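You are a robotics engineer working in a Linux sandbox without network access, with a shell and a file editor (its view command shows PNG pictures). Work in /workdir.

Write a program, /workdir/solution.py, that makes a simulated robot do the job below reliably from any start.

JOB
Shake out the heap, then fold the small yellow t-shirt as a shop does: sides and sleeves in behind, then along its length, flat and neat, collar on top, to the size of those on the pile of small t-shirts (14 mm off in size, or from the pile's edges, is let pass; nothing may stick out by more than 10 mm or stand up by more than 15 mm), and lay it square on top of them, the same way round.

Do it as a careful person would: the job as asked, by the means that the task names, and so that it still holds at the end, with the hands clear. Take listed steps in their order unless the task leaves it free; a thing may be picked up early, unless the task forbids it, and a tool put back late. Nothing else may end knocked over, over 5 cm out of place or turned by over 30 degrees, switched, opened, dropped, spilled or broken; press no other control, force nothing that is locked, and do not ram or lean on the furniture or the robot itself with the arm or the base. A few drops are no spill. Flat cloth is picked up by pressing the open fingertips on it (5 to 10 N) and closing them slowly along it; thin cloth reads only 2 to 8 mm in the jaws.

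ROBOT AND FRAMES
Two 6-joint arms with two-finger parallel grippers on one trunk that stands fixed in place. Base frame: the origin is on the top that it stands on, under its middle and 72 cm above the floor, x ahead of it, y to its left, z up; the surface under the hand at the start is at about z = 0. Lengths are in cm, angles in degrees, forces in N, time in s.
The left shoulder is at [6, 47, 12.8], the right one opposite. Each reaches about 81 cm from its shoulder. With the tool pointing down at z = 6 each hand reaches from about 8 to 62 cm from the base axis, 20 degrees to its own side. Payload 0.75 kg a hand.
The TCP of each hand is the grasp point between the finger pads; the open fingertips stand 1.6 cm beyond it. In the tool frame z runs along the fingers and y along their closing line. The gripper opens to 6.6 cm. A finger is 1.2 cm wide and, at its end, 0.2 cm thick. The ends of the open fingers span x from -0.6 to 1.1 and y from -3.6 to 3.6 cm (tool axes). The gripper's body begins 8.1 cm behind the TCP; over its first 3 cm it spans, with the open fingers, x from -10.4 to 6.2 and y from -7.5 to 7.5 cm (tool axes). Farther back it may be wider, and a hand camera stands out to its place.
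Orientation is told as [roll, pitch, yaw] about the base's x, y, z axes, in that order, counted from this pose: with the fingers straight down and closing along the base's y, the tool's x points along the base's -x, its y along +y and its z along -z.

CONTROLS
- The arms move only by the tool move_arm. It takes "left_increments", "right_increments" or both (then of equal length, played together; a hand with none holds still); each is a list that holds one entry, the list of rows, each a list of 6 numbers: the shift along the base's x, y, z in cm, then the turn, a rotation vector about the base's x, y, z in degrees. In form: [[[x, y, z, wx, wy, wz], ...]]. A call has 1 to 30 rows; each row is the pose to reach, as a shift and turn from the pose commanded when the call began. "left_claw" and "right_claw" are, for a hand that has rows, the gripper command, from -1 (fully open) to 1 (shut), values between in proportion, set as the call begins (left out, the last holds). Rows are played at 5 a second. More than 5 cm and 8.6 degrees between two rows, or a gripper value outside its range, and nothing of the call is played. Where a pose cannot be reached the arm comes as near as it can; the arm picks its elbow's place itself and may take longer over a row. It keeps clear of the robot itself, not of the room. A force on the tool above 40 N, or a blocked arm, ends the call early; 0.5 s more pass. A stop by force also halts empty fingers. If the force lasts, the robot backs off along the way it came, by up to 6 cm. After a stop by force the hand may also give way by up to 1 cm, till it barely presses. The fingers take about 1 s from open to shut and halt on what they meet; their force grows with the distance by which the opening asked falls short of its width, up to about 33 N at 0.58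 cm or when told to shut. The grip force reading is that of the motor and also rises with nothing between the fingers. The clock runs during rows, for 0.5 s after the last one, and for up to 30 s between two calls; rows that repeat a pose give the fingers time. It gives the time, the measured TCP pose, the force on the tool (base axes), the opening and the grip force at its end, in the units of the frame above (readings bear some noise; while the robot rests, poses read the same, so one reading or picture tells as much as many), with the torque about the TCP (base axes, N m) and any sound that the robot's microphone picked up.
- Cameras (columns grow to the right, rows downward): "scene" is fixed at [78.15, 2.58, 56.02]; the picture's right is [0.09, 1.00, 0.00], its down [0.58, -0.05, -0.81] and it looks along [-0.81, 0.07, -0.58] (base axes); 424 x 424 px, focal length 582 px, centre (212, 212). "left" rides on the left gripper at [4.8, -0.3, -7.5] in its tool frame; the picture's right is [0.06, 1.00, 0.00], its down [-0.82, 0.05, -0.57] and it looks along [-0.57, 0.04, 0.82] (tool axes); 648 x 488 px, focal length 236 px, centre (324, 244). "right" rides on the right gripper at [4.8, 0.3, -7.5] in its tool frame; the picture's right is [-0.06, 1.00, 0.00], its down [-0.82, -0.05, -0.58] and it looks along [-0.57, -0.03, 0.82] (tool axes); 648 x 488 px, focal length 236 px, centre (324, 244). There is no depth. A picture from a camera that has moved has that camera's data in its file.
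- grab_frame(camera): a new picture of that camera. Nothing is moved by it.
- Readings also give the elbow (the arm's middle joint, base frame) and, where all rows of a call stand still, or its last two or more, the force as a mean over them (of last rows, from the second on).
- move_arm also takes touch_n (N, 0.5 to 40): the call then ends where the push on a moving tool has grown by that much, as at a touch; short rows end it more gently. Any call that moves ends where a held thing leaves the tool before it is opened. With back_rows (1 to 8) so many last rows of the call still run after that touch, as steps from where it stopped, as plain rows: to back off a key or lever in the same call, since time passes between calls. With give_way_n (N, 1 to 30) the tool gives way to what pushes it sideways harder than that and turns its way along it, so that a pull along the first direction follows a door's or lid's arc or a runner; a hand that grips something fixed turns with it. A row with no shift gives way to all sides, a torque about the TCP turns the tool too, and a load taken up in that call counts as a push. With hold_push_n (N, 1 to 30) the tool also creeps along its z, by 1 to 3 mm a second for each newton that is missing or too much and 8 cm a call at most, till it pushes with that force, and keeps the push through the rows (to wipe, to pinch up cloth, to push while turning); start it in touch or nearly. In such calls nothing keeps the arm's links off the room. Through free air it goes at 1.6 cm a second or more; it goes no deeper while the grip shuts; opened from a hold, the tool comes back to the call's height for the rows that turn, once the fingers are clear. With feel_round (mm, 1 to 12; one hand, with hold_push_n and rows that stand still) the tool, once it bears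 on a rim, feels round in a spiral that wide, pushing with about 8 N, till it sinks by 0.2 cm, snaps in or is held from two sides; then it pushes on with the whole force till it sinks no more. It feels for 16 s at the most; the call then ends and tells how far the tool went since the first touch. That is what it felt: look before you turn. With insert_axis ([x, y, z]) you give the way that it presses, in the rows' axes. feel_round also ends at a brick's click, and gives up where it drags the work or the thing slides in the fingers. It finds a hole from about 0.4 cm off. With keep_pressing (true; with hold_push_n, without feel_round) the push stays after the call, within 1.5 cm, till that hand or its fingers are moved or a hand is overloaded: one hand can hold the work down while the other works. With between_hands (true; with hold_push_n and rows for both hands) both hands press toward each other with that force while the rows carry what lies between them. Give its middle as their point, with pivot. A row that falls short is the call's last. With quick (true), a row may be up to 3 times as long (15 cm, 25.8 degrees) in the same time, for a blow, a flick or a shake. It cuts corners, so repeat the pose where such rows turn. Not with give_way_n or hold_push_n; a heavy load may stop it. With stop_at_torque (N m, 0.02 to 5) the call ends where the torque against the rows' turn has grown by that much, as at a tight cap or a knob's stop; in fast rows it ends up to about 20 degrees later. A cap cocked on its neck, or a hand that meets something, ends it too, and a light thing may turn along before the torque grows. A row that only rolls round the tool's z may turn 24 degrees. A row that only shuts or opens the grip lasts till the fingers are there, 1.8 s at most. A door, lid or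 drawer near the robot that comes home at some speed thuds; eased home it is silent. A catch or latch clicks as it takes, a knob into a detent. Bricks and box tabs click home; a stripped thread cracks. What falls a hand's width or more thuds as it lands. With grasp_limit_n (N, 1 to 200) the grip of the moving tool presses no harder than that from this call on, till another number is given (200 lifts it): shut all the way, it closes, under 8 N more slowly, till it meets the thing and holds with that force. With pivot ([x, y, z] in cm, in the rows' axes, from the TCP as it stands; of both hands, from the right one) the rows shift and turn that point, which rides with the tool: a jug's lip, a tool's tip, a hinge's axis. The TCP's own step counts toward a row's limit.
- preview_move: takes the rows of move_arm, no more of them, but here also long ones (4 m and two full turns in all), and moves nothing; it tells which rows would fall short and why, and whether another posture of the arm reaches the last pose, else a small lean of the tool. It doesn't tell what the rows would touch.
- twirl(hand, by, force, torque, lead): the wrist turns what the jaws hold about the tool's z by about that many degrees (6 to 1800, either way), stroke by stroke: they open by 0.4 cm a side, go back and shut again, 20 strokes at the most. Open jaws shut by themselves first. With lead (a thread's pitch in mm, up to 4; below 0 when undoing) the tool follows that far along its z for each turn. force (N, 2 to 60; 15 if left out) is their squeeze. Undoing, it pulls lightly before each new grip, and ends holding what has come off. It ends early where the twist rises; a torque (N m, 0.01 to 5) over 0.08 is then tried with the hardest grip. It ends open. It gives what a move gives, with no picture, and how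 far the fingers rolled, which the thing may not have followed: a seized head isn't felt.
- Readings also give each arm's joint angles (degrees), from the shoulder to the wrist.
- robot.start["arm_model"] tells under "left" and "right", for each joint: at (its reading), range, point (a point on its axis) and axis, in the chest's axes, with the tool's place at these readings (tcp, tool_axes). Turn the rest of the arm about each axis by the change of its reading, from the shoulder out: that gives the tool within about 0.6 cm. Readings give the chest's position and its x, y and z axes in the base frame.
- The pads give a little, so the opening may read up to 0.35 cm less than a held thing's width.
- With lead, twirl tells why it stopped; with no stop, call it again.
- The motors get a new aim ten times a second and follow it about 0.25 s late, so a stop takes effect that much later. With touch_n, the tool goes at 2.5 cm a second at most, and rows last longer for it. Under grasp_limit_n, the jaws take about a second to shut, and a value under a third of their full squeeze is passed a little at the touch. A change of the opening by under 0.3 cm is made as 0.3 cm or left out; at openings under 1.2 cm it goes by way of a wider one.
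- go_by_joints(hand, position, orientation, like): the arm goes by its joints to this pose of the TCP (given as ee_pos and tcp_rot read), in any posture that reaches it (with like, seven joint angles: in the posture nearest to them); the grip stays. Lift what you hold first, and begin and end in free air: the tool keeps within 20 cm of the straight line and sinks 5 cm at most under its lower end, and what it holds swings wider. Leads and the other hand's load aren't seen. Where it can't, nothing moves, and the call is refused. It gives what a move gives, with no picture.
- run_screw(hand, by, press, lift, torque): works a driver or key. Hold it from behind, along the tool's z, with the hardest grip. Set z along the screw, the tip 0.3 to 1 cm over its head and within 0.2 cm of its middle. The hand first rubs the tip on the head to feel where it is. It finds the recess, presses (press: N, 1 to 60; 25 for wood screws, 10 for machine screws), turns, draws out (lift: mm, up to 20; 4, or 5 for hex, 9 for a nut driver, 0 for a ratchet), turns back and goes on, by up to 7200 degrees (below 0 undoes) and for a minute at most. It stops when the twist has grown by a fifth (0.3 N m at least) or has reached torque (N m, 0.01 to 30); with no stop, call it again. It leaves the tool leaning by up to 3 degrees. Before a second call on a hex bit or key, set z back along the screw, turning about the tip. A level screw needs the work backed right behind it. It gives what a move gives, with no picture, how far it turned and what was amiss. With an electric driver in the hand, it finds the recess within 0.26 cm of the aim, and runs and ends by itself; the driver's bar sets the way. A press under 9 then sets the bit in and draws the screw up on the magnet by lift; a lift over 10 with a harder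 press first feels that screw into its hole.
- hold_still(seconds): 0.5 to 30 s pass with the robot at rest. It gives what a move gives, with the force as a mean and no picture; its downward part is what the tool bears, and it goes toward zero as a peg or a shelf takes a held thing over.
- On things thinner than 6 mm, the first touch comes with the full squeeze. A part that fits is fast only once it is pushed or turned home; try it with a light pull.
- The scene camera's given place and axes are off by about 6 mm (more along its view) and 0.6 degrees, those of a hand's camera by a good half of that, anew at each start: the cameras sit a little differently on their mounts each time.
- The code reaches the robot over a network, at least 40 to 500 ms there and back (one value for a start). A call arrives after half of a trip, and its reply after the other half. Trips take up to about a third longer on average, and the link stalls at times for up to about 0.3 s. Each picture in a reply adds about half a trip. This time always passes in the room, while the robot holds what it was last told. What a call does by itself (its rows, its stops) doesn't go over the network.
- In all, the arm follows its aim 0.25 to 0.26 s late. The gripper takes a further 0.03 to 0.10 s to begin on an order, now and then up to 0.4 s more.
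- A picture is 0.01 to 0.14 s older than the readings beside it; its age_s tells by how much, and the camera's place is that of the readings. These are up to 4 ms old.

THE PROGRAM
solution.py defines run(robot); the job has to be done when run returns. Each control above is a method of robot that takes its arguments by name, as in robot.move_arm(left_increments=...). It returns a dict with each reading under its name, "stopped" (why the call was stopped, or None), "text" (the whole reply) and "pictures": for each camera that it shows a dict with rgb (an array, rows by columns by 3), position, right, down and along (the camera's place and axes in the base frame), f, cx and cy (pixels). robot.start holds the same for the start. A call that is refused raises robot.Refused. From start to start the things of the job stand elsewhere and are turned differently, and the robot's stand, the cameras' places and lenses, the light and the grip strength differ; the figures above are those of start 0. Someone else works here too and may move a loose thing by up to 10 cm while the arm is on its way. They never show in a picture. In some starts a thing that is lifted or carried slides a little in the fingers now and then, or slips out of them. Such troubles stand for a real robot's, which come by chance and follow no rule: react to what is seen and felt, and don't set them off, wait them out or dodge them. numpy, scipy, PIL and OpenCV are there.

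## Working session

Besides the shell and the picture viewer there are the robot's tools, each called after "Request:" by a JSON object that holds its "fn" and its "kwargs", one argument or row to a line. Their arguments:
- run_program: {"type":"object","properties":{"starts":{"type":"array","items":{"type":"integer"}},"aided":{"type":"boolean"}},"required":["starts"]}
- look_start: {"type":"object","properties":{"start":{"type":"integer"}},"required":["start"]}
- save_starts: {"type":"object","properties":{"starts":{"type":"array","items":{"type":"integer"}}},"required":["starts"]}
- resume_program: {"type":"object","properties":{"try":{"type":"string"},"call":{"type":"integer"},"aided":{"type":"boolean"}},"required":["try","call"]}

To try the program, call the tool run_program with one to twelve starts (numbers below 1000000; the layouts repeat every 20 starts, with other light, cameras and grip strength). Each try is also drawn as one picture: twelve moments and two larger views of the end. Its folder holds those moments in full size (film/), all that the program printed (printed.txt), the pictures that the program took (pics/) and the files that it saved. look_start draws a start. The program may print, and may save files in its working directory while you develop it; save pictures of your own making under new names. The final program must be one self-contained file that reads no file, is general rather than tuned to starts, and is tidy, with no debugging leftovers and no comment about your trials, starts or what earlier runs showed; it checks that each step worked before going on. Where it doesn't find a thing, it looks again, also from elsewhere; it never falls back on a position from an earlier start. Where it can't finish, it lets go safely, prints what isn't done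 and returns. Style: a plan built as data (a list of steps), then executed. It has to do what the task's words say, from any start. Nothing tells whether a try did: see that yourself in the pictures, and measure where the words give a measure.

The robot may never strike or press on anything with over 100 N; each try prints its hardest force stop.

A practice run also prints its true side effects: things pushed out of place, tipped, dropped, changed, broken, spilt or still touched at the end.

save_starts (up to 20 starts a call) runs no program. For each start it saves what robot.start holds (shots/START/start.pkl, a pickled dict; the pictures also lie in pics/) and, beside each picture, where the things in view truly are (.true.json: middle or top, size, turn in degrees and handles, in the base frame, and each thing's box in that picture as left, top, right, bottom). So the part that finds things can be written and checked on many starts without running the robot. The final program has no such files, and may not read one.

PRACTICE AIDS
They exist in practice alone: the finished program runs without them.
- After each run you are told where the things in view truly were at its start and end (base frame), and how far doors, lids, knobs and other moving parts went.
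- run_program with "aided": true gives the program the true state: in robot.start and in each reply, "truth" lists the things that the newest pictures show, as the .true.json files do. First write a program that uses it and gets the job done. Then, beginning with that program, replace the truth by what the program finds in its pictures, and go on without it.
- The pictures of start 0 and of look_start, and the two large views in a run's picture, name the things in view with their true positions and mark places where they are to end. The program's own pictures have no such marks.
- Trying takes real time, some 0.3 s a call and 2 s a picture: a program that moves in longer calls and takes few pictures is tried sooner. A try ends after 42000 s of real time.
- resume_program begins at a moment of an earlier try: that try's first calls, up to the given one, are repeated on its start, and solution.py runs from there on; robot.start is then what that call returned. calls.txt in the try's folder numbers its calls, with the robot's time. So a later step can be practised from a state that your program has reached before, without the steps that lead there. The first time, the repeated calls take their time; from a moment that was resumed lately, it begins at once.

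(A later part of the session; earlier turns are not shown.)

```bash
cd /workdir; cat src/c_move.py src/d_cloth.py src/e_find.py
```

```text
# ---------------------------------------------------------------- arms

SAG = 1.1  # A hand that has borne on something hangs lower by this much once it is free.
FRICTION = np.array([0.7, 0.4])  # Degrees by which the shoulder and the elbow stay behind their command.
MOST_ROWS, LONGEST_ROW = 30, np.array([4.95, 8.5])


class Setback(Exception):
    """A step did not work out."""


class Spoilt(Setback):
    """The shirt does not lie as it should and has to be shaken out again."""


def spaced(stations, step, turn_step):
    """The stations ({hand: pose}) with as many put in between as it takes to keep to these steps."""
    rows = stations[:1]
    for station in stations[1:]:
        legs = {hand: (pose, station.get(hand, pose)) for hand, pose in rows[-1].items()}
        count = max(max(norm(b.tcp - a.tcp) / step, norm(turn_between(a.rot, b.rot)) / turn_step) for a, b in legs.values())
        rows += [{hand: a.toward(b, part) for hand, (a, b) in legs.items()} for part in np.linspace(0, 1, int(count) + 2)[1:]]
    return rows


class Arms:
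    """Moves the fingertips to true poses, making up for friction and for the errors that the cameras have shown."""

    def __init__(self, robot):
        self.robot, self.state = robot, robot.start
        self.errors = {name: 0 * spread for name, spread in SPREAD.items()}
        self.command = {hand: self.reading(hand) for hand in HANDS}
        self.aim = dict(self.command)
        self.leads = dict.fromkeys(HANDS, 0 * FRICTION)
        self.table_colours = {}

    def reading(self, hand):
        rot = Rotation.from_euler("xyz", self.state[hand + "_tcp_rot"], degrees=True).as_matrix()
        return Pose(np.array(self.state[hand + "_ee_pos"]) - TCP_TO_TIP * rot[:, 2], rot)

    def pose(self, hand):
        reading = self.reading(hand)
        return Pose(*displaced(joint_lines(hand, reading), self.errors[hand][:6], *reading))

    def gap(self, hand):
        return self.state[hand + "_finger_gap"]

    def look(self, camera, picture=None):
        picture = picture or self.robot.grab_frame(camera=camera)["pictures"][camera]
        hand = (self.reading(camera), self.gap(camera)) if camera in HANDS else ()
        view = View(camera, picture, *hand, table_colour=self.table_colours.get(camera))
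        self.table_colours.setdefault(camera, view.table_colour)
        view.correct(self.errors[camera])
        return view

    def led(self, hand, pose, offsets=0):
        return Pose(*displaced(joint_lines(hand, pose), np.r_[0, self.leads[hand], 0, 0, 0] - offsets, *pose))

    def steer(self, hand, pose):
        """The command that brings the hand on from its last aim to this pose."""
        change = bends(hand, pose) - bends(hand, self.aim[hand])
        self.leads[hand] = np.clip(self.leads[hand] + 2.5 * change, -FRICTION, FRICTION)
        self.aim[hand], self.command[hand] = pose, self.led(hand, pose, self.errors[hand][:6])
        return self.command[hand]

    def play(self, paths, gaps=None, **options):
        """Plays one pose a row for each hand; gaps are the finger openings to set at the start."""
        rows = {hand: [self.command[hand]] + [self.steer(hand, pose) for pose in path] for hand, path in paths.items()}
        rows = spaced([dict(zip(rows, row)) for row in zip(*rows.values())], *LONGEST_ROW * (3 if "quick" in options else 1))
        for first in range(0, len(rows) - 1, MOST_ROWS):
            start, *played = rows[first:first + MOST_ROWS + 1]
            call = {hand + "_claw": float(1 - 2 * gap / FULL_GAP) for hand, gap in (gaps or {}).items() if hand in paths}
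            for hand, pose in start.items():
                call[hand + "_increments"] = [[np.r_[row[hand].tcp - pose.tcp, turn_between(pose.rot, row[hand].rot)].tolist()
                                               for row in played]]
            self.state = self.robot.move_arm(**call, **options)
            arrived = not self.state["stopped"] and all(norm(self.reading(hand).tip - pose.tip) < 5
                                                        for hand, pose in played[-1].items())
            if self.state["stopped"] or "hold_push_n" in options:
                self.leads.update(dict.fromkeys(paths, 0 * FRICTION))
                self.take_stock(*paths, sag=SAG)
            elif not arrived or "out of reach" in self.state["text"]:
                self.take_stock(*paths)
            if not arrived:
                return False
        return True

    def take_stock(self, *hands, sag=0.0):
        """Counts the next move from where these hands have got to, which makes up for their trailing."""
        for hand in hands:
            self.command[hand] = self.led(hand, self.reading(hand)).shifted(-sag * UP)
            self.aim[hand] = self.pose(hand).shifted(-sag * UP)

    def move(self, *stations, gaps=None, step=4.0, rest=0):
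        """Goes through stations ({hand: pose}) on straight lines, by step cm a row at the most."""
        options = {"quick": True} if step > LONGEST_ROW[0] else {}
        start = {hand: self.aim[hand] for station in stations for hand in station}
        rows = spaced([start, *stations], step, 20 if options else 7)
        return self.play({hand: [row[hand] for row in rows[1:] + rows[-1:] * rest] for hand in start}, gaps, **options)



# ---------------------------------------------------------------- the shirt as seen from above

# The shirt's pattern: how far each place is from the middle line, and how far down from the collar.
NAPE, NECK, SEAM, CUFF_TOP, CUFF_END = (0, 1.2), (4.4, 0), (11.2, 3.3), (20.0, 10.2), (16.2, 16.0)
ARMPIT, HEM_CORNER, HEM_MIDDLE = (12.4, 14.8), (12.7, 34.2), (0, 34.6)
HALF_PATTERN = np.array([NAPE, NECK, SEAM, CUFF_TOP, CUFF_END, ARMPIT, HEM_CORNER, HEM_MIDDLE], float)
PATTERN = np.r_[HALF_PATTERN, HALF_PATTERN[-2:0:-1] * [-1, 1]]
PACE = 0.5


class Frame(NamedTuple):
    """Where a shirt lies: the point between the collar's two tips, and the azimuth from hem to collar."""
    origin: np.ndarray
    up: float

    @property
    def axes(self):
        return np.stack([heading(self.up + 90), -heading(self.up)], -2)

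    def point(self, place, side=1):
        return self.origin + np.multiply(place, [side, 1]) @ self.axes

    def place(self, points):
        return dot((points - self.origin)[..., None, :], self.axes)


LEVEL = Frame(np.zeros(3), 0.0)


def paced(loop, smoothing):
    """Evenly spaced points along a closed line, running anticlockwise, and the outward normal at each."""
    loop = loop if cv2.contourArea(np.float32(loop[:, :2]), True) > 0 else loop[::-1]
    loop = np.r_[loop, loop[:1]]
    run = np.r_[0, np.cumsum(norm(np.diff(loop, axis=0)))]
    points = np.stack([np.interp(np.arange(0, run[-1], PACE), run, column) for column in loop.T], 1)
    ahead = gaussian_filter1d(points, smoothing, axis=0, order=1, mode="wrap")
    return points, np.cross(ahead, UP) / np.maximum(norm(ahead), 1e-6)[:, None]


class Patch:
    """A region of the map with its outline."""

    def __init__(self, mask, seen):
        self.mask = binary_fill_holes(largest(blur(mask, 0.8) > 0.5))
        self.seen = seen & ~grown(mask & ~grown(self.mask, 2), 2)
        self.area = self.mask.sum() * CELL ** 2
        self.depth = CELL * (distance_transform_edt(self.mask) - distance_transform_edt(~self.mask) + 0.5 - self.mask)
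        self.outline = self.normals = np.zeros((0, 3))
        if self.area > 4:
            cells = max(cv2.findContours(np.uint8(self.mask), cv2.RETR_EXTERNAL, cv2.CHAIN_APPROX_NONE)[0], key=len)
            loop = gaussian_filter1d(MAP[cells[:, 0, 1], cells[:, 0, 0]], 0.8, axis=0, mode="wrap")
            self.outline, self.normals = paced(loop, 1.2)
            self.outline += self.normals * CELL / 2
            self.centre = MAP[self.mask].mean(0)
        self.in_sight = on_map(shrunk(seen, 3), self.outline) > 0.5

    def corners(self):
        """The outline's convex corners, each with its inward direction and how sharp it is."""
        def bend(reach):
            back, ahead = (np.roll(self.outline, by, 0) - self.outline for by in (reach, -reach))
            return wrap(azimuth(ahead.T) - azimuth(-back.T)), back + ahead

        (fine, _), (coarse, inward) = bend(2), bend(5)
        sharpness = np.minimum(fine + 15, coarse) / 90
        peaks = (fine + coarse == maximum_filter1d(fine + coarse, 9, mode="wrap")) & (sharpness > 0.4)
        peaks &= minimum_filter1d(self.in_sight, 5, mode="wrap")
        return [Corner(self.outline[i], unit(inward[i]), min(sharpness[i], 1.0)) for i in np.flatnonzero(peaks)]


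class Corner(NamedTuple):
    point: np.ndarray
    inward: np.ndarray
    worth: float


def on_map(values, points):
    cells = (np.asarray(points)[..., :2] - MAP_ORIGIN) / CELL
    return map_coordinates(np.float32(values), cells.reshape(-1, 2).T, order=1, mode="nearest").reshape(cells.shape[:-1])


def seen_from(view, pixels, z, region=True):
    seen = view.sample(view.open_pixels(), MAP + z * UP) > 0.99
    return Patch(region & seen & (view.sample(pixels, MAP + z * UP) > 0.5), seen)


def common(patches):
    """What some view shows and no view rules out."""
    shown = np.any([patch.mask for patch in patches], 0)
    ruled_out = np.any([patch.seen & (patch.depth < -CELL) for patch in patches], 0)
    return Patch(shown & ~ruled_out, np.any([patch.seen for patch in patches], 0))


class Cloth:
    """The yellow shirt on the table, from several views."""

    def __init__(self, views, z=0.3, region=True):
        self.views, self.z = views, z
        self.sights = [seen_from(view, view.yellow, z, region) for view in views]
        self.patch = common(self.sights)

    def loose_ends(self):
        """Corners to take hold of. Those that lie flat show at one spot from all sides, and are worth more."""
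        found = [(view, corner) for view, sight in zip(self.views, self.sights) if sight.area > 4
                 for corner in sight.corners() if on_map(self.patch.depth, corner.point) > -0.8]
        ends = [corner._replace(worth=0.3 * corner.worth) for corner in self.patch.corners()]
        for view, corner in found:
            alike = [(v, c) for v, c in found if norm(c.point - corner.point) < 0.7 and c.inward @ corner.inward > 0.7]
            slants = [(v.place - corner.point) / v.place[2] for v, _ in alike]
            flat = min(max(norm(a - b) for a in slants for b in slants) / 0.6, 1)
            point, inward, worth = (np.mean(values, 0) for values in zip(*(c for _, c in alike)))
            ends.append(Corner(point, unit(inward), worth * (0.5 + 0.5 * flat)))
        kept = []
        for end in sorted(ends, key=lambda end: -end.worth):
            if all(norm(end.point - other.point) > 2.5 for other in kept):
                kept.append(end)
        return kept

    def hem_likeness(self, a, b):
        """How much two corners look like the hem's: square, as far apart as it is long, and a straight edge between."""
        along, apart = unit(b.point - a.point), norm(b.point - a.point)
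        crooked = abs(on_map(self.patch.depth, np.linspace(a.point, b.point, 16))).mean()
        askew = max(abs(a.inward @ along - 0.8), abs(b.inward @ along + 0.8))
        return np.exp(-((apart - 24.8) / 3.5) ** 2 - (crooked / 0.7) ** 2 - (askew / 0.4) ** 2) * min(a.worth, b.worth, 0.5) * 2


class Match:
    """A pattern laid over a patch so that as much of their outlines as can be runs together."""

    def __init__(self, patch, frame, pattern=PATTERN):
        self.patch, self.frame = patch, frame
        own_edge, own_normals = paced(LEVEL.point(pattern), 1.2)
        self.places = LEVEL.place(own_edge)
        outline, normals = patch.outline[patch.in_sight], patch.normals[patch.in_sight]
        tree = cKDTree(np.c_[outline, 2 * normals])
        for reach in (2.5, 2.0, 1.5, 1.5, 1.0, 1.0, 1.0, 1.0):
            rot = turn(self.frame.up * UP)
            edge = self.frame.origin + own_edge @ rot.T
            apart, nearest = tree.query(np.c_[edge, 2 * own_normals @ rot.T])
            self.support = np.exp(-0.5 * (apart / reach) ** 2)
            normal = normals[nearest]
            slopes = np.c_[normal[:, :2], np.cross(edge - self.frame.origin, normal)[:, 2]] * self.support[:, None]
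            off = ((outline[nearest] - edge) * normal).sum(1) * self.support
            change = np.linalg.solve(slopes.T @ slopes + 0.1 * np.eye(3), slopes.T @ off)
            self.frame = Frame(self.frame.origin + at(change), self.frame.up + np.degrees(change[2]))
        cells = (self.frame.point(pattern)[:, :2] - MAP_ORIGIN) / CELL
        inside = cv2.fillPoly(np.zeros(patch.mask.shape, np.uint8), [np.int32(cells[:, ::-1].round())], 1) > 0
        self.filled = (inside & patch.mask).sum() / max(inside.sum(), 1)
        self.spilt = (patch.mask & ~grown(inside, 4)).sum() / patch.mask.sum()
        self.score = self.support.mean() - 0.7 * self.spilt

    def near(self, place, side, radius):
        """How well the outline bears out the pattern round one of its places, from 0 to 1."""
        return self.support[norm(self.places - np.multiply(place, [side, 1])) < radius].mean()


def best_match(patch):
    """Tries the pattern in every direction, at the shift that most pieces of the outline vote for."""
    outline, normals = patch.outline[patch.in_sight], patch.normals[patch.in_sight]
    own_edge, own_normals = paced(LEVEL.point(PATTERN), 1.2)
    guesses = []
    for up in range(0, 360, 6):
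        rot = turn(up * UP)
        ours, theirs = np.nonzero(normals @ (own_normals @ rot.T).T > 0.96)
        shifts = outline[ours] - (own_edge @ rot.T)[theirs] - patch.centre
        votes = blur(np.histogram2d(shifts[:, 0], shifts[:, 1], 80, [[-40, 40]] * 2)[0], 1.2)
        middles = np.indices(votes.shape).transpose(1, 2, 0) - 39.5 - 17 * heading(up)[:2]
        votes *= norm(middles) < 11
        best = np.unravel_index(votes.argmax(), votes.shape)
        guesses.append((votes[best], Frame(patch.centre + at(np.subtract(best, 39.5)), up)))
    peaks = maximum_filter1d([votes for votes, _ in guesses], 3, mode="wrap")
    return max((Match(patch, frame) for (votes, frame), peak in zip(guesses, peaks) if votes == peak),
               key=lambda match: match.score)


class Box(NamedTuple):
    """A folded shirt: its middle, the azimuth of its collar, its width and its length."""
    centre: np.ndarray
    up: float
    width: float
    length: float

    @property
    def frame(self):
        return Frame(self.centre, self.up)

    def beyond(self, points):
        """How far points lie outside the nearest edge."""
        return (abs(self.frame.place(points)) - [self.width / 2, self.length / 2]).max(-1)


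def fit_box(patch, up, size=()):
    """The box, turned about so, that fits the outline best; of that width and length, if they are given."""
    def box(values):
        return Box(at(values), *values[2:], *size)

    outline = patch.outline[patch.in_sight]
    facing = np.exp(4j * np.radians(azimuth(patch.normals[patch.in_sight].T) - up)).sum()
    up += np.degrees(np.angle(facing)) / 4
    guess = np.r_[patch.centre[:2], up, np.ptp(Frame(patch.centre, up).place(outline), axis=0) - 1][:5 - len(size)]
    return box(least_squares(lambda values: box(values).beyond(outline), guess, loss="cauchy", f_scale=0.5).x)


# ---------------------------------------------------------------- the flowers and the pile

FLOWERS_DOWN, FLOWERS_APART, FLOWERS_ON_PILE = 7.8, 4.35, 0.5
PILE_WIDTH, PILE_LENGTH, PILE_HEIGHT, STACK_HEIGHT = 16.3, 17.8, 4.0, 6.0
MOST_OFF, MOST_OUT, MOST_UP = 1.4, 1.0, 1.5  # What the job lets pass.


def sheet(across, down, pace=CELL):
    """Evenly spaced places between these bounds."""
    return np.stack(np.meshgrid(np.arange(*across, pace), np.arange(*down, pace)), -1)


def flowers(view, ground, grid):
    """The middles of the flowers that a view shows on cloth of one colour, as points of a grid."""
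    count, labels, stats, _ = cv2.connectedComponentsWithStats(np.uint8(view.sample(view.petal, grid) > 0.5))
    ground = view.sample(ground, grid)
    blobs = [labels == k for k in range(1, count) if 0.5 < stats[k, cv2.CC_STAT_AREA] * CELL ** 2 < 16]
    return [grid[blob].mean(0) for blob in blobs if ground[grown(blob, 7) & ~grown(blob, 3)].mean() > 0.6]


def flowers_face_up(cloth, frame):
    return any(sum(norm(frame.place(spot) - (0, FLOWERS_DOWN)) < 7
                   for spot in flowers(view, view.yellow, MAP + cloth.z * UP)) >= 2 for view in cloth.views)


def front_faces_away(view, left, right):
    """Whether a shirt that hangs by its hem from these points has its front away from the robot; None if hidden."""
    along, middle = unit(left - right), (left + right) / 2
    grid = middle + sheet((-12, 12), (14, 46)) @ [along, -UP]
    facing = unit(at(view.place - middle)) @ cross(along, UP)
    found = len(flowers(view, view.yellow, grid))
    if abs(facing) < 0.3 or found == 1:
        return None
    if found:
        return bool(facing > 0)
    yellow, wood = (view.sample(colour, grid[:, 28:-28]).mean(1) for colour in (view.yellow, view.wood))
    collar = np.argmax(wood > 0.6)
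    return bool(facing < 0) if collar > 50 and yellow[:collar - 20].min() > 0.8 else None


def pile_in(view):
    """The pile, known by the row of flowers on its white top shirt and by that shirt's collar."""
    def collar_likeness(frame):
        """The collar is a darker ring, and its tips stand out beyond the nape."""
        places = sheet((-6.5, 6.5), (-6.5, -1.5))
        light, ring = view.sample(view.light, frame.point(places)), norm((places - (0, -8)) / (5.2, 5.5))
        shade = np.median(light[ring > 1.05]) - np.median(light[(ring > 0.7) & (ring < 0.95)])
        left, nape, right = (5 * view.sample(view.white, frame.point(sheet(across, (-11, -6)))).mean()
                             for across in ((3.6, 4.5), (-2, 2), (-4.4, -3.5)))
        notch = min((left + right) / 2 - nape, 1)
        return shade + notch / 10 if view.sample(view.white, frame.point(places)).mean() > 0.9 else 0.02

    spots = flowers(view, view.white, MAP + (PILE_HEIGHT - 0.25) * UP)
    for first, middle, last in itertools.permutations(spots, 3):
        if abs(norm(last - first) - 2 * FLOWERS_APART) < 1.3 and norm((first + last) / 2 - middle) < 0.8:
            row = max((Frame((first + middle + last) / 3, azimuth(last - first) + side) for side in (90, -90)),
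                      key=collar_likeness)
            return Box(at(row.point((-FLOWERS_ON_PILE, 0))), wrap(row.up), PILE_WIDTH, PILE_LENGTH)
    return None


def stack_in(views, place):
    """The yellow shirt on a pile that stands near that place."""
    cloth = Cloth(views, STACK_HEIGHT, norm(MAP - place) < 21)
    return cloth if cloth.sights[0].area > 150 else None


def surface(views, frame):
    """The heights of the yellow cloth that the first view shows, from how its grain is shifted in the others."""
    places = sheet((-12, 12), (-12, 12), CELL / 2)
    grid = frame.point(places) + STACK_HEIGHT * UP
    lights = [view.sample(view.light, grid) for view in views]
    grains = [np.uint8(np.clip(128 + 1200 * (blur(light, 1) - blur(light, 6)), 0, 255)) for light in lights]
    slants = [(places - frame.place(view.place)) / (view.place[2] - STACK_HEIGHT) for view in views]
    flow = cv2.DISOpticalFlow_create(cv2.DISOPTICAL_FLOW_PRESET_MEDIUM)
    rises = [CELL / 2 * dot(flow.calc(grains[0], grain, None), parallax) / dot(parallax, parallax)
             for grain, parallax in zip(grains, slants - slants[0]) if norm(parallax).min() > 0.15]
    inside = shrunk(views[0].sample(views[0].yellow, grid) > 0.5, 5)
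    return STACK_HEIGHT + (np.median(rises, 0)[inside] if rises and inside.any() else np.zeros(1))


def from_above(cloth):
    """The cloth's patch, each part of it as seen by the camera that is most nearly over that part."""
    weights = [(shrunk(sight.seen, 2) + 1e-6) / (3 + norm(MAP - at(view.place))) ** 4
               for view, sight in zip(cloth.views, cloth.sights)]
    return Patch(np.average([sight.mask for sight in cloth.sights], 0, weights) > 0.5, cloth.patch.seen)


def faults(cloth, pile):
    """What is amiss with the folded shirt on the pile, in words."""
    patch, heights = from_above(cloth), surface(cloth.views, pile.frame)
    body = fit_box(patch, pile.up)
    mid_edges = body.frame.point(np.r_[np.eye(2), -np.eye(2)] * (body.width, body.length) / 2)
    offs = np.array([(places.max(0), -places.min(0)) for places in map(pile.frame.place, (patch.outline, mid_edges))])
    offs -= pile.width / 2, pile.length / 2
    below_collar = patch.outline[body.frame.place(patch.outline)[:, 1] > -body.length / 2]
    measures = [("is {:.0f} mm off in size", abs(offs.sum(1)).max(), MOST_OFF),
                ("is {:.0f} mm off the pile's edge", abs(offs).max(), MOST_OFF),
                ("sticks out by {:.0f} mm", body.beyond(below_collar).max(), MOST_OUT),
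                ("stands up by {:.0f} mm", np.percentile(heights, 99.5) - min(np.median(heights), STACK_HEIGHT), MOST_UP)]
    found = [words.format(10 * value) for words, value, most in measures if round(value, 1) > most]
    if not flowers_face_up(cloth, Frame(pile.frame.point((0, -pile.length / 2)), pile.up)):
        found.append("does not show its front")
    faults.note = np.round(offs.transpose(0, 2, 1).reshape(2, 4), 1).tolist(), np.round([m[1] for m in measures], 1), np.round(np.percentile(heights, [50, 99.5]), 1), round(wrap(body.up - pile.up))  # DEV
    return found
```

```bash
cd /workdir; cat src/f_hands.py src/g_push.py
```

```text
# ---------------------------------------------------------------- taking hold of cloth

# From here the two hands' cameras see the whole work area, and each is out of the other's way.
PARK = {hand: Pose(np.array([27, 4 + 24.5 * SIDE[hand], 40]), attitude(-90 * SIDE[hand], 15)) for hand in HANDS}
MIDDLE = np.array([30.0, 6.0, 0.0])  # Of the part of the table that both hands reach.
CAMERA_PLACE = np.array([-4.8, 0, 9.1])
LEANS = np.array(sorted(((a, b, 0) for a, b in itertools.product(range(-60, 61, 5), repeat=2) if np.hypot(a, b) < 63),
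                        key=norm))
LEAN_TURNS = Rotation.from_rotvec(LEANS, degrees=True).as_matrix()
HOVER, PINCH_FORCE, EMPTY_GAP = 4.0, 8.0, 0.11


class Grip(NamedTuple):
    """Where to pinch, the azimuth of the closing line, by how much it may differ, and the opening."""
    point: np.ndarray
    line: float
    play: float = 30
    gap: float = 3.5
    keeps_lean: bool = False  # Pinched cloth turns with the fingers, so a hand that rights itself spreads it.


def corner_grip(corner):
    return Grip(corner.point + 1.3 * corner.inward, azimuth(corner.inward) + 90, 45)


def wish(tip, spin=0.0, lean=0.0, toward=0.0):
    """A place for the fingertips, with the hand's turn from its stance: the yaw and lean in which it carries."""
    return Pose(tip, attitude(spin, lean, toward))


def strain(hand, stance, wishes):
    """By how many degrees, on average, the hand has to lean away from the wishes to reach them."""
    fits = [in_reach(hand, Pose(tip, LEAN_TURNS @ rot @ attitude(*stance))) for tip, rot in wishes]
    return np.where(fits, norm(LEANS), 180).min(1).mean()


def holds(hand, grip, wishes):
    """The ways in which a hand can make a grip and then follow the wishes, as (cost, stance, pose)."""
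    spins = np.array([0] + [azimuth(rot[:, 0]) + outward(hand, grip.point) - outward(hand, tip) for tip, rot in wishes])
    for off, flip in itertools.product(np.arange(-grip.play, grip.play + 1, 15), (-90, 90)):
        yaw = grip.line + off + flip
        roll = abs(wrap(yaw - outward(hand, grip.point)) + spins).max()
        for lean in (0, 10, -10, 20, -20, 30, -28, 40):
            lowest_corner = attitude(yaw, lean) @ [np.interp(lean, [-10, 0, 10, 40], [0.6, 0, -0.6, -1.0]), 0, 0]
            pose, stance = Pose(at(grip.point) - lowest_corner, attitude(yaw, lean)), (yaw, lean * grip.keeps_lean)
            if roll < 160 and in_reach(hand, pose) and in_reach(hand, pose.shifted(HOVER * UP), 0.5):
                cost = abs(off) / 30 + abs(lean) / 40 + (lean / 30) ** 2 + (roll / 125) ** 4
                yield cost + (strain(hand, stance, wishes) if grip.keeps_lean else 0), stance, pose


def above(pose):
    return pose.shifted(HOVER * UP + 5 * pose.rot[:, 2])


def eased(station, before=None):
    """The same places with the hands leaning just enough for reach and room, and no wrist unwound since before."""
    poses, fits = {**PARK, **station}, dict.fromkeys(HANDS, np.array([0]))
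    for hand, (tip, rot) in station.items():
        leaning = Pose(tip, LEAN_TURNS @ rot)
        rolled = wrist_roll(hand, leaning) - wrist_roll(hand, (before or station)[hand])
        fits[hand] = np.flatnonzero(in_reach(hand, leaning) & (abs(rolled) < 170))
    for some in (slice(1), slice(30), slice(0, 150, 3), slice(0, None, 7)):
        pairs = dict(zip(HANDS, np.ix_(*(fits[hand][some] for hand in HANDS))))
        room = room_between({hand: Pose(tip, LEAN_TURNS[pairs[hand]] @ rot) for hand, (tip, rot) in poses.items()})
        if (room > 1).any():
            cost = np.where(room > 1, sum(norm(LEANS[pairs[hand]]) ** 2 for hand in HANDS), np.inf)
            best = dict(zip(HANDS, np.unravel_index(cost.argmin(), cost.shape)))
            return {hand: Pose(tip, LEAN_TURNS[fits[hand][some][best[hand]]] @ rot) for hand, (tip, rot) in station.items()}
    raise Setback("a place is out of reach")


def passable(start, end):
    longest = max(norm(pose.tip - start[hand].tip) for hand, pose in end.items())
    steps = [{hand: start[hand].toward(pose, part) for hand, pose in end.items()}
             for part in np.linspace(0, 1, 4 + int(longest / 8))]
    return (all(room_between({**PARK, **step}) > 0 and all(in_reach(*item, 0) for item in step.items())
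                for step in steps[1:-1])
            and all(abs(np.diff([wrist_roll(hand, step[hand]) for step in steps])).max() < 180 for hand in end))


def midway(hand, start, end):
    """The pose half way, with the wrist rolled the way round that its joint allows."""
    pose = start.toward(end, 0.5)
    roll = (wrist_roll(hand, start) + wrist_roll(hand, end)) / 2
    return Pose(pose.tip, pose.rot @ attitude(roll - wrist_roll(hand, pose)))


def way(start, end, halvings=3):
    """Stations that lead from start to end."""
    if passable(start, end):
        return [end]
    if not halvings:
        raise Setback("the way is blocked")
    middle = eased({hand: midway(hand, start[hand], pose) for hand, pose in end.items()})
    return way(start, middle, halvings - 1) + way(middle, end, halvings - 1)


def route_poses(start, stances, wishes):
    stations = [start]
    for wished in wishes:
        end = eased({hand: Pose(tip, rot @ attitude(*stances[hand])) for hand, (tip, rot) in wished.items()}, stations[-1])
        stations += way(stations[-1], end)
    return stations[1:]


class Hold(NamedTuple):
    """For each hand its grip, its stance, and the pose in which it pinches."""
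    grips: dict
    stances: dict
    poses: dict


def choose_hold(grips, route):
    """Which hand makes which grip, and how, so that the route (a function of {hand: grip}) can be gone after it."""
    options = []
    for order in itertools.permutations(HANDS, len(grips)):
        shares = dict(zip(order, grips))
        if wishes := route(shares):
            for choice in itertools.product(*(holds(hand, grip, [wished[hand] for wished in wishes])
                                              for hand, grip in shares.items())):
                cost = sum(cost - SIDE[hand] * pose.tip[1] / 20 for hand, (cost, _, pose) in zip(order, choice))
                options.append((cost, shares, choice))
    tried = set()
    for _, shares, choice in sorted(options, key=lambda option: option[0]):
        stances, poses = ({hand: hold[k] for hand, hold in zip(shares, choice)} for k in (1, 2))
        if len(tried) < 40 and tuple(stances.items()) not in tried and room_between({**PARK, **poses}) > 1:
            tried.add(tuple(stances.items()))
            with contextlib.suppress(Setback):
                way(PARK, eased({hand: above(pose) for hand, pose in poses.items()}))
                last = route_poses(poses, stances, route(shares))[-1]
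                way(PARK, eased({hand: above(pose) for hand, pose in last.items()}))
                return Hold(shares, stances, poses)
    raise Setback("the hands cannot get at the cloth there")


def viewpoints(target, slant, bearing, distance=30):
    """Poses of the right hand whose camera sees the target past the fingers, from that side; the easiest first."""
    sight = -np.cos(np.radians(slant)) * UP - np.sin(np.radians(slant)) * heading(bearing)
    poses = []
    for yaw in range(0, 360, 15):
        rot = attitude(yaw, slant, bearing + 180) @ attitude(0, -50)
        poses.append(Pose(target - distance * sight - rot @ CAMERA_PLACE, rot))
    return sorted((pose for pose in poses if in_reach("right", pose, 2)),
                  key=lambda pose: -pose.rot[2, 2] - 0.2 * pose.rot[:, 0] @ heading(outward("right", pose.tip)))


def outline_shift(patch, closer, point):
    """By how much a closer look shows the outline round a point shifted, and how ill it fits even so."""
    apart = norm(patch.outline - at(point))
    near = (apart < apart.min() + 4) & (on_map(shrunk(closer.seen, 3), patch.outline) > 0.5)
    if near.sum() < 6:
        return np.zeros(3), 0.0
    shifts = np.array([(x, y, 0) for x, y in itertools.product(np.arange(-1.5, 1.51, 0.1), repeat=2)])
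    misfits = np.minimum(abs(on_map(closer.depth, patch.outline[near] + shifts[:, None])), 1.5).mean(1)
    best = np.argmin(misfits + 0.08 * norm(shifts))
    # A straight piece of outline tells nothing about a shift along it.
    telling, axes = np.linalg.eigh(patch.normals[near].T @ patch.normals[near] / near.sum())
    return axes @ ((telling > 0.12) * (shifts[best] @ axes)), misfits[best]


class Hands(Arms):
    """Pinches cloth, carries it along a route and lets go."""

    def __init__(self, robot):
        super().__init__(robot)
        self.stances, self.taken_at, self.station = {}, {}, {}

    def park(self):
        stations = [PARK]
        with contextlib.suppress(Setback):
            stations = way(self.aim, PARK)
        if any(norm(self.aim[hand].tip - PARK[hand].tip) > 2 for hand in HANDS):
            self.move(*stations, step=10, rest=1, gaps=dict.fromkeys(HANDS, FULL_GAP))

    def survey(self, z=0.3):
        self.park()
        return Cloth([self.look(hand) for hand in HANDS], z)

    def look_from(self, target, slant, bearing):
        for pose in viewpoints(target, slant, bearing)[:8]:
            with contextlib.suppress(Setback):
                way(PARK, {"right": pose})
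                self.go(*way(self.aim, {"right": pose}), step=10, rest=1, gaps={"right": FULL_GAP})
                break
        return self.look("right")

    def take(self, cloth, hold, floor=0.0, flat=True):
        """Makes the grips of a hold after a close look at each, and tries them with a short lift."""
        poses = {hand: pose.shifted(floor * UP) for hand, pose in hold.poses.items()}
        self.go(*way(self.aim, {**PARK, **eased({hand: above(pose) for hand, pose in poses.items()})}),
                {hand: pose.shifted((HOVER + cloth.z - floor) * UP) for hand, pose in poses.items()},
                step=10, rest=1, gaps={hand: grip.gap for hand, grip in hold.grips.items()})
        self.stances, self.taken_at, self.station = hold.stances, {}, hold.poses
        for hand, grip in hold.grips.items():
            self.take_stock(hand)
            shift, misfit = outline_shift(cloth.patch, Cloth([self.look(hand)], cloth.z).patch, grip.point)
            self.robot.say("aim", hand, np.round(grip.point, 1), np.round(shift, 1), round(misfit, 2))  # DEV
            if misfit > (0.8 if flat else 1.4):
                raise Setback("the shirt is no longer where it was seen")
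            if flat and misfit < 0.3:
                poses[hand] = poses[hand].shifted(shift)
        self.go(*({hand: pose.shifted(z * UP) for hand, pose in poses.items()} for z in (0.9, 0.1)), step=3)
        for gaps in None, dict.fromkeys(poses, 0):  # The fingers have to bear on the cloth before they begin to shut.
            self.play({hand: [self.aim[hand]] * 3 for hand in poses}, gaps, hold_push_n=PINCH_FORCE)
        self.check_hold()
        self.taken_at = {hand: self.pose(hand) for hand in poses}
        self.go({hand: self.aim[hand].shifted((SAG + 2.5) * UP) for hand in poses}, step=1.9, rest=1)
        self.check_hold()

    def go(self, *stations, **options):
        if not self.move(*stations, **options):
            raise Setback(self.state["stopped"] or "a hand did not get to its place")

    def check_hold(self):
        if any(self.gap(hand) < EMPTY_GAP for hand in self.stances):
            raise Setback("the cloth is not in the fingers")

    def carry(self, wishes, **options):
        stations = route_poses(self.station, self.stances, wishes)
        self.station = stations[-1]
        self.go(*stations, **options)
        self.check_hold()

    def let_go(self, brush=None, gap=3.0):
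        """Opens the fingers, brushes them along to the wished places to lay the pinched ends down, and draws back."""
        ends = {hand: self.aim[hand] for hand in self.stances}
        clear = {hand: pose.shifted(HOVER * UP) for hand, pose in ends.items()}
        with contextlib.suppress(Setback):
            ends = route_poses(self.station, self.stances, [brush])[-1] if brush else ends
            clear = eased({hand: above(pose) for hand, pose in ends.items()})
        paths = {hand: [self.aim[hand].toward(end, part) for part in (0.1, 0.4, 1)]
                 + [end.toward(clear[hand], part) for part in (0.25, 0.6, 1)] for hand, end in ends.items()}
        if paths:
            self.play(paths, dict.fromkeys(paths, gap), quick=True)
        self.stances = {}

    def put_down(self):
        """Brings what is still held down: where it was taken if that is near, else drawn out over the free table."""
        holding = [hand for hand in self.stances if hand in self.taken_at and self.gap(hand) > EMPTY_GAP]
        carried = [self.aim[hand].tip - self.taken_at[hand].tip for hand in holding]
        if any(shift[2] > 26 or norm(at(shift)) > 15 for shift in carried):
            drawn = np.mean([SIDE[hand] for hand in holding]) * np.array([0, 9, 0])
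            wishes = [{hand: wish(at(self.aim[hand].tip, max(self.aim[hand].tip[2], 24))) for hand in self.stances}]
            wishes += [{hand: wish(MIDDLE + shift + (0, 9 * SIDE[hand], 0)) for hand in self.stances}
                       for shift in ((-6, 0, 38) - drawn, (12, 0, 2) + drawn)]
            with contextlib.suppress(Setback):
                self.move(*route_poses(self.aim, self.stances, wishes))
        elif holding:
            self.move({hand: pose.shifted(UP) for hand, pose in self.taken_at.items()})
        self.let_go()
        if low := {hand: pose.shifted(9 * UP) for hand, pose in self.aim.items() if pose.tip[2] < 5}:
            self.move(low)


# ---------------------------------------------------------------- sliding the pile

TURN_DRAG = 27.0
PUSH_HEIGHT, PUSH_RIDE = 1.05, 0.35  # A hand that pushes toward its own shoulder rides higher by PUSH_RIDE.
PUSH_TWIST = 4.5  # Degrees by which the wrist yields to a push across the arm.
FOOT_ROOM, SHOULDER_ROOM = 14.3, 10.5  # How far the pile and a pushing hand stay from the axis of the arm's stand.
# The arcs to choose from: quarter turns from the collar's direction to the hand's, length, turn, and slant to the hand.
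ARCS = np.array([arc for arc in itertools.product(range(4), np.arange(1.25, 32, 1.25), range(-50, 51, 5), (-8, 0, 8))
                 if abs(arc[2]) < 4.5 * arc[1]])
EFFORTS = 1.5 + ARCS[:, 1] / np.where(ARCS[:, 0] == 2, 7, 40) + (ARCS[:, 2] / ARCS[:, 1] / 6) ** 2 + abs(ARCS[:, 3]) / 25
RIM = np.array(list(itertools.product((-1, 0, 1), repeat=2))) * (PILE_WIDTH, PILE_LENGTH) / 2


class Push(NamedTuple):
    """Two fingertips, held square to one side of the pile, slide it along an arc."""
    pile: Box
    quarter: int
    length: float
    spin: float
    slant: float

    def after(self, part=1.0):
        """The pile after so much of the way. Takes many arcs at once."""
        chord = part * self.length * np.sinc(part * self.spin / 360)
        course = heading(self.pile.up + 90 * self.quarter + self.slant + part * self.spin / 2)
        return self.pile._replace(centre=self.pile.centre + (chord * course.T).T, up=self.pile.up + part * self.spin)

    def touch(self, part, back):
        """Where the fingertips stand when they are so far back from the pile, and the azimuth in which they face it."""
        pile = self.after(part)
        facing, depth = pile.up + 90 * self.quarter, pile.width if self.quarter % 2 else pile.length
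        lever = TURN_DRAG * np.radians(self.spin) / self.length + depth / 2 * np.radians(self.slant)
        return pile.centre - (depth / 2 + back) * heading(facing) + lever * heading(facing - 90), facing


def push_poses(push):
    """A hand, its way to the pile, and its stations: low before the pile, along the arc, back from it and up."""
    for lean, hand, flip in itertools.product((22, 15), HANDS[::-1], (0, 180)):
        def pose(part, back, z):
            tip, facing = push.touch(part, back)
            ahead, across, _ = heading(facing - outward(hand, tip))
            return Pose(at(tip, z + PUSH_RIDE * ahead), attitude(facing + flip - PUSH_TWIST * across, lean, facing))

        def fits(pose):
            room = norm((arm_balls(hand, pose) - SHOULDER[hand])[:, :2]) - RADII
            return room[:len(HAND_BALLS)].min() > SHOULDER_ROOM and in_reach(hand, pose)

        poses = [pose(0, 3.5, 13), pose(0, 3, 4), pose(0, 2.5, PUSH_HEIGHT),
                 *(pose(part, 0, PUSH_HEIGHT) for part in np.linspace(0, 1, 7)), pose(1, 2.5, 1.5), pose(1, 5, 13)]
        if all(map(fits, poses)) and all(passable({hand: a}, {hand: b}) for a, b in zip(poses, poses[1:])):
            with contextlib.suppress(Setback):
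                way(PARK, {hand: poses[-1]})
                return hand, way(PARK, {hand: poses[0]}), [{hand: p} for p in poses[1:]]
    return None


def room_for(pile, shirt):
    """How far the pile stays from the patch of the shirt on the table, if there is one."""
    return -np.max([on_map(shirt.depth, pile.frame.point(place)) for place in RIM], 0) if shirt else np.inf


def crowding(pile):
    """By how much the pile is too near to the right arm's stand."""
    return np.maximum(FOOT_ROOM - pile.beyond(SHOULDER["right"]), 0)


def next_push(pile, misfit, shirt, barred):
    """The first of the one or two pushes that do most against the misfit (a function of piles) with the least effort."""
    def costs(pile):
        ends = Push(pile, *ARCS.T).after()
        free = (abs(ends.centre[:, :2] - (35, -29)) < (13, 19)).all(1) & (room_for(ends, shirt) > 3) & (crowding(ends) < 0.3)
        return np.where(free, EFFORTS + misfit(ends), np.inf)

    def possible(push):
        return (not shirt or on_map(shirt.depth, push.touch(0, 3)[0]) < -1) and push_poses(push)

    plans, direct = [], costs(pile)
    for k in np.flatnonzero(np.isfinite(direct) & ~np.isin(ARCS[:, 0], barred)):
        first = Push(pile, *ARCS[k])
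        plans.append((direct[k], first))
        if first.slant == 0:
            for then, arcs in zip(np.split(costs(first.after()), 4), np.split(ARCS, 4)):
                plans.append((EFFORTS[k] + then.min(), first, Push(first.after(), *arcs[then.argmin()])))
    for _, *pushes in sorted(plans, key=lambda plan: plan[0])[:3000]:
        if all(map(possible, pushes)):
            return pushes[0]
    raise Setback("no hand can slide the pile")


def out_of_hand(pile):
    """By how much the pile stands too far for the left hand, or too near to the trunk for the right one."""
    stretch = np.maximum(*(norm(pile.frame.point((4.5, down)) - at(SHOULDER["left"])) for down in (-9, 9.5)))
    return np.maximum(stretch - 68.3, 2 * (21 - pile.frame.point((-5.8, 9.5))[..., 0]))


def unhandiness(pile):
    """How ill the pile stands for laying the shirt on it."""
    beyond = out_of_hand(pile)
    return (np.maximum(beyond, -2.5) / 2 + 3 * (beyond > 0) + np.interp(pile.centre[..., 0], (31, 36, 48), (0, 0.3, 12))
            + (wrap(pile.up - 18) / 22) ** 4)


def hindrance(pile):
    """How far the pile stands from a place beside the work area."""
    return norm((pile.centre - (33, -32, 0)) / (9, 6, 1))


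def displacement(pile, home):
    """How far the pile is out of its place; under 1 it is back."""
    return norm(np.stack([norm(pile.centre - home.centre) / 3.6, wrap(pile.up - home.up) / 21, crowding(pile) / 2.1], -1))
```

```bash
cd /workdir; cat src/h_routes.py
```

```text
# ---------------------------------------------------------------- the routes of the hands

class Lay(NamedTuple):
    """How a hanging shirt is drawn out on the table."""
    end: np.ndarray  # Where the hands let go.
    course: float
    run: float
    lean: float = 0.0
    brush: tuple = (0.0, 1.4)  # How much farther the opened fingers go, and at which height.

    @property
    def line(self):
        """The azimuth from the right hand to the left one."""
        return (self.course + 120) % 180 - 30


AWAY = Lay(at((46.5, 4.5), 1.3), 0, 30)
SIDEWAYS = Lay(at((27, -5.5), 1.0), -90, 21.5, 20, (4.5, 0.4))
INWARD = Lay(at((14, 3), 1.2), 192, 35, 20, (1.5, 1.3))
END_DROP, HEM_DROP, HEM_SPAN, WIDEST_SPAN = 28, 33, 23.5, 36
FOLDING_PLACE = Frame(at((47.05, 6.4)), 12.0)
# How far from the middle line the right (-1) and the left (1) side are creased, at the collar and at the hem.
# The creases run together, so that the lower half stays hidden behind the upper one.
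CREASES = {-1: (6.85, 6.3), 1: (6.95, 6.05)}
SIDE_LIFTS = {-1: (13.0, 9.3), 1: (12.0, 8.3)}
LIFT_INSET, LIFT_GAP, LIFT_STRETCH, UPPER_HALF = 1.4, 6.5, 1.4, 17.7
BULGE = 0.15  # The side that is folded last bulges, which shifts the middle of the shirt to the left.
TUCK, LAYING_LEAN = 22, 25  # The fingertips turn toward each other by TUCK, which keeps the hanging halves narrow.


class Hang:
    """A shirt that hangs from both hands by its drop."""

    def __init__(self, grips, drop, span=None):
        self.points, self.drop = {hand: grip.point for hand, grip in grips.items()}, drop
        apart = self.points["left"] - self.points["right"]
        self.line, self.span = 90 + wrap(azimuth(apart) - 90), span or min(norm(apart) - 2, WIDEST_SPAN)

    def held(self, middle, z, line, slack=0.0, lean=0.0, toward=0.0):
        return {hand: wish(at(middle + SIDE[hand] * (self.span - slack) / 2 * heading(line), z),
                           line - self.line, lean, toward) for hand in HANDS}

    def lift(self, middle=MIDDLE, line=90):
        start, spin = np.mean(list(self.points.values()), 0), line - self.line
        return [{hand: wish(at(point + 0.2 * (middle - start), 7)) for hand, point in self.points.items()},
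                self.held((start + middle) / 2, self.drop / 2 + 7, self.line + 0.3 * spin, 1),
                self.held(middle, self.drop + 3, self.line + 0.7 * spin), self.held(middle, self.drop + 5, line)]

    def lay(self, lay):
        """The last station is where the opened fingers brush to."""
        stations = ((lay.run, self.drop + 2.5, 0, 0), (lay.run - 0.5, min(self.drop, lay.run), 0, 0),
                    (6, lay.end[2] + 2.7, 0.5, 0.7), (0, lay.end[2], 1, 1), (-lay.brush[0], lay.brush[1], 1, 1))
        return [self.held(lay.end - back * heading(lay.course), z, lay.line, slack, part * lay.lean, lay.course + 180)
                for back, z, slack, part in stations]


def showing_places(hang, stances, scene):
    """Where to hang the shirt so that the scene camera sees its lower end past the arms; the best first."""
    found = []
    for x, y, line in itertools.product((24, 30, 36, 42), (0, 6, 12), (70, 90, 110)):
        with contextlib.suppress(Setback):
            poses = eased({hand: Pose(tip, rot @ attitude(*stances[hand]))
                           for hand, (tip, rot) in hang.held(at((x, y)), hang.drop + 5, line).items()})
            targets = np.array([(x, y, z) + side * heading(line) for z in (2, 22) for side in (-5, 5)])
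            sight = np.linspace(targets, scene.place, 25).reshape(-1, 1, 3)
            clear = min((norm(sight - arm_balls(*item)) - RADII).min() for item in poses.items())
            inside = (scene.centre - abs(scene.pixels(targets) - scene.centre)).min()
            square = abs(unit(at(scene.place - (x, y, 0))) @ heading(line + 90))
            detour = norm(at((x, y)) - MIDDLE) / 40 + abs(line - 90) / 150
            found.append((min(clear, 4) / 4 + min(inside, 20) / 30 + 2 * min(square, 0.8) - detour, at((x, y)), line))
    return [place[1:] for place in sorted(found, key=lambda place: -place[0])]


def extent(patch, frame, axis, where, band=1.0):
    """The outline's least and greatest place across (axis 0) or down (axis 1), within a band of the other axis."""
    places = frame.place(patch.outline)
    within = places[abs(places[:, 1 - axis] - where) < band, axis]
    if not len(within):
        raise Spoilt("the shirt is out of shape")
    return within.min(), within.max()


def hem_rolled(patch, frame):
    return np.mean([np.ptp(extent(patch, frame, 1, across, 0.6)) for across in (-6, 0, 6)]) < HEM_MIDDLE[1] - 2


def crease(side, down):
    return np.interp(down, [0, HEM_MIDDLE[1]], CREASES[side])


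def side_grips(patch, frame, side, trim):
    """At both ends of the crease, moved in by the trim: on the shoulder and on the hem."""
    shoulder, hem = np.subtract(CREASES[side], trim)
    top, bottom = extent(patch, frame, 1, side * shoulder, 0.6)[0], extent(patch, frame, 1, side * hem, 0.6)[1]
    return [Grip(frame.point((shoulder, top + 2.6), side), frame.up + 90, 15, 3.0),
            Grip(frame.point((hem, bottom - 1.0), side), frame.up + 45 * side, 15, 3.4)]


def side_route(grips, frame, goal, side):
    """Lifts the crease till side and sleeve hang from it, then carries it out over them to its place in the goal."""
    def wishes(grip):
        across, down = frame.place(grip.point)
        height = np.interp(down, [0, HEM_MIDDLE[1]], SIDE_LIFTS[side])
        for out, z, leaning, stretch, part in ((-2, 3, 0, 0.5, 0), *[(-height, height, 0.4, 0.9, 0)] * 2,
                                               (-6.8, 6.3, 0.8, 0.9, 0), (-4.5, 3.4, 1, 0.9, 0.15),
                                               (-1, 1.3, 1, 0.5, 1), (0, 1.4, 1, 0.5, 1)):
            place = across + side * out, down + stretch * np.sign(down - HEM_MIDDLE[1] / 2)
            yield wish(at((1 - part) * frame.point(place) + part * goal.point(place), z),
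                       part * wrap(goal.up - frame.up), 30 * leaning, frame.up - 90 * side)

    return [dict(zip(grips, station)) for station in zip(*map(wishes, grips.values()))]


def length_route(span, fold, pile):
    """Lifts the strip by its fold, sets both hanging ends on the pile's collar edge and draws the fold to the other."""
    def station(frame, down, z, lean=0.0, tuck=TUCK):
        return {hand: Pose(at(frame.point((span / 2, down), SIDE[hand]), z),
                           attitude(frame.up - fold.up, lean, frame.up) @ attitude(0, tuck, fold.up - 90 * SIDE[hand]))
                for hand in HANDS}

    ridge, goal = LIFT_GAP / 2 - 0.7, Frame(pile.frame.point((-BULGE, 0)), pile.up)
    drop, end = UPPER_HALF - ridge, PILE_LENGTH / 2 - ridge - 0.25
    return [station(fold, 0, 6, tuck=0), station(fold, 0, PILE_HEIGHT + drop + 1.5)] + [
        station(goal, down, PILE_HEIGHT + z, part * LAYING_LEAN)
        for down, z, part in ((-8.4, drop + 1.5, 0), (-8.0, drop - 1.9, 0), (-3.1, drop - 5.5, 0.2), (end - 4.4, 4.6, 0.7),
                              (end, 2.0, 1), (end + ridge + 1.5, 3.0, 1))]


def pat_route(pile):
    """Presses lightly on the folded shirt, spot by spot, from the sleeves down to the fold."""
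    spots = [pile.frame.point((3.0, down), side * (-1) ** row) for row, down in enumerate((-3, -0.5, 2.5, 5.5))
             for side in (-1, 1)]
    tips = [at(spot, PILE_HEIGHT + z) for spot in spots for z in (5, 1.0, 5)]
    return [eased({"right": Pose(tip, attitude(pile.up))}) for tip in [tips[0] + 5 * UP, *tips, tips[-1] + 8 * UP]]


def square_route(pile, depth):
    """Nudges both sides of the folded shirt in, to that depth within the pile's edges, from the fold up."""
    def station(out, down, z):
        return eased({hand: Pose(at(pile.frame.point((PILE_WIDTH / 2 + 0.6 + out, down), SIDE[hand]), PILE_HEIGHT + z),
                                 attitude(pile.up - 90 * SIDE[hand], 20)) for hand in HANDS})

    return [station(3.5, 2.5, 9), station(3.5, 2.5, 2.5),
            *(station(out, down, 0.25 + depth / 2) for down in (2.5, -2, -6) for out in (3, -depth, 3)), station(4, -6, 9)]
```

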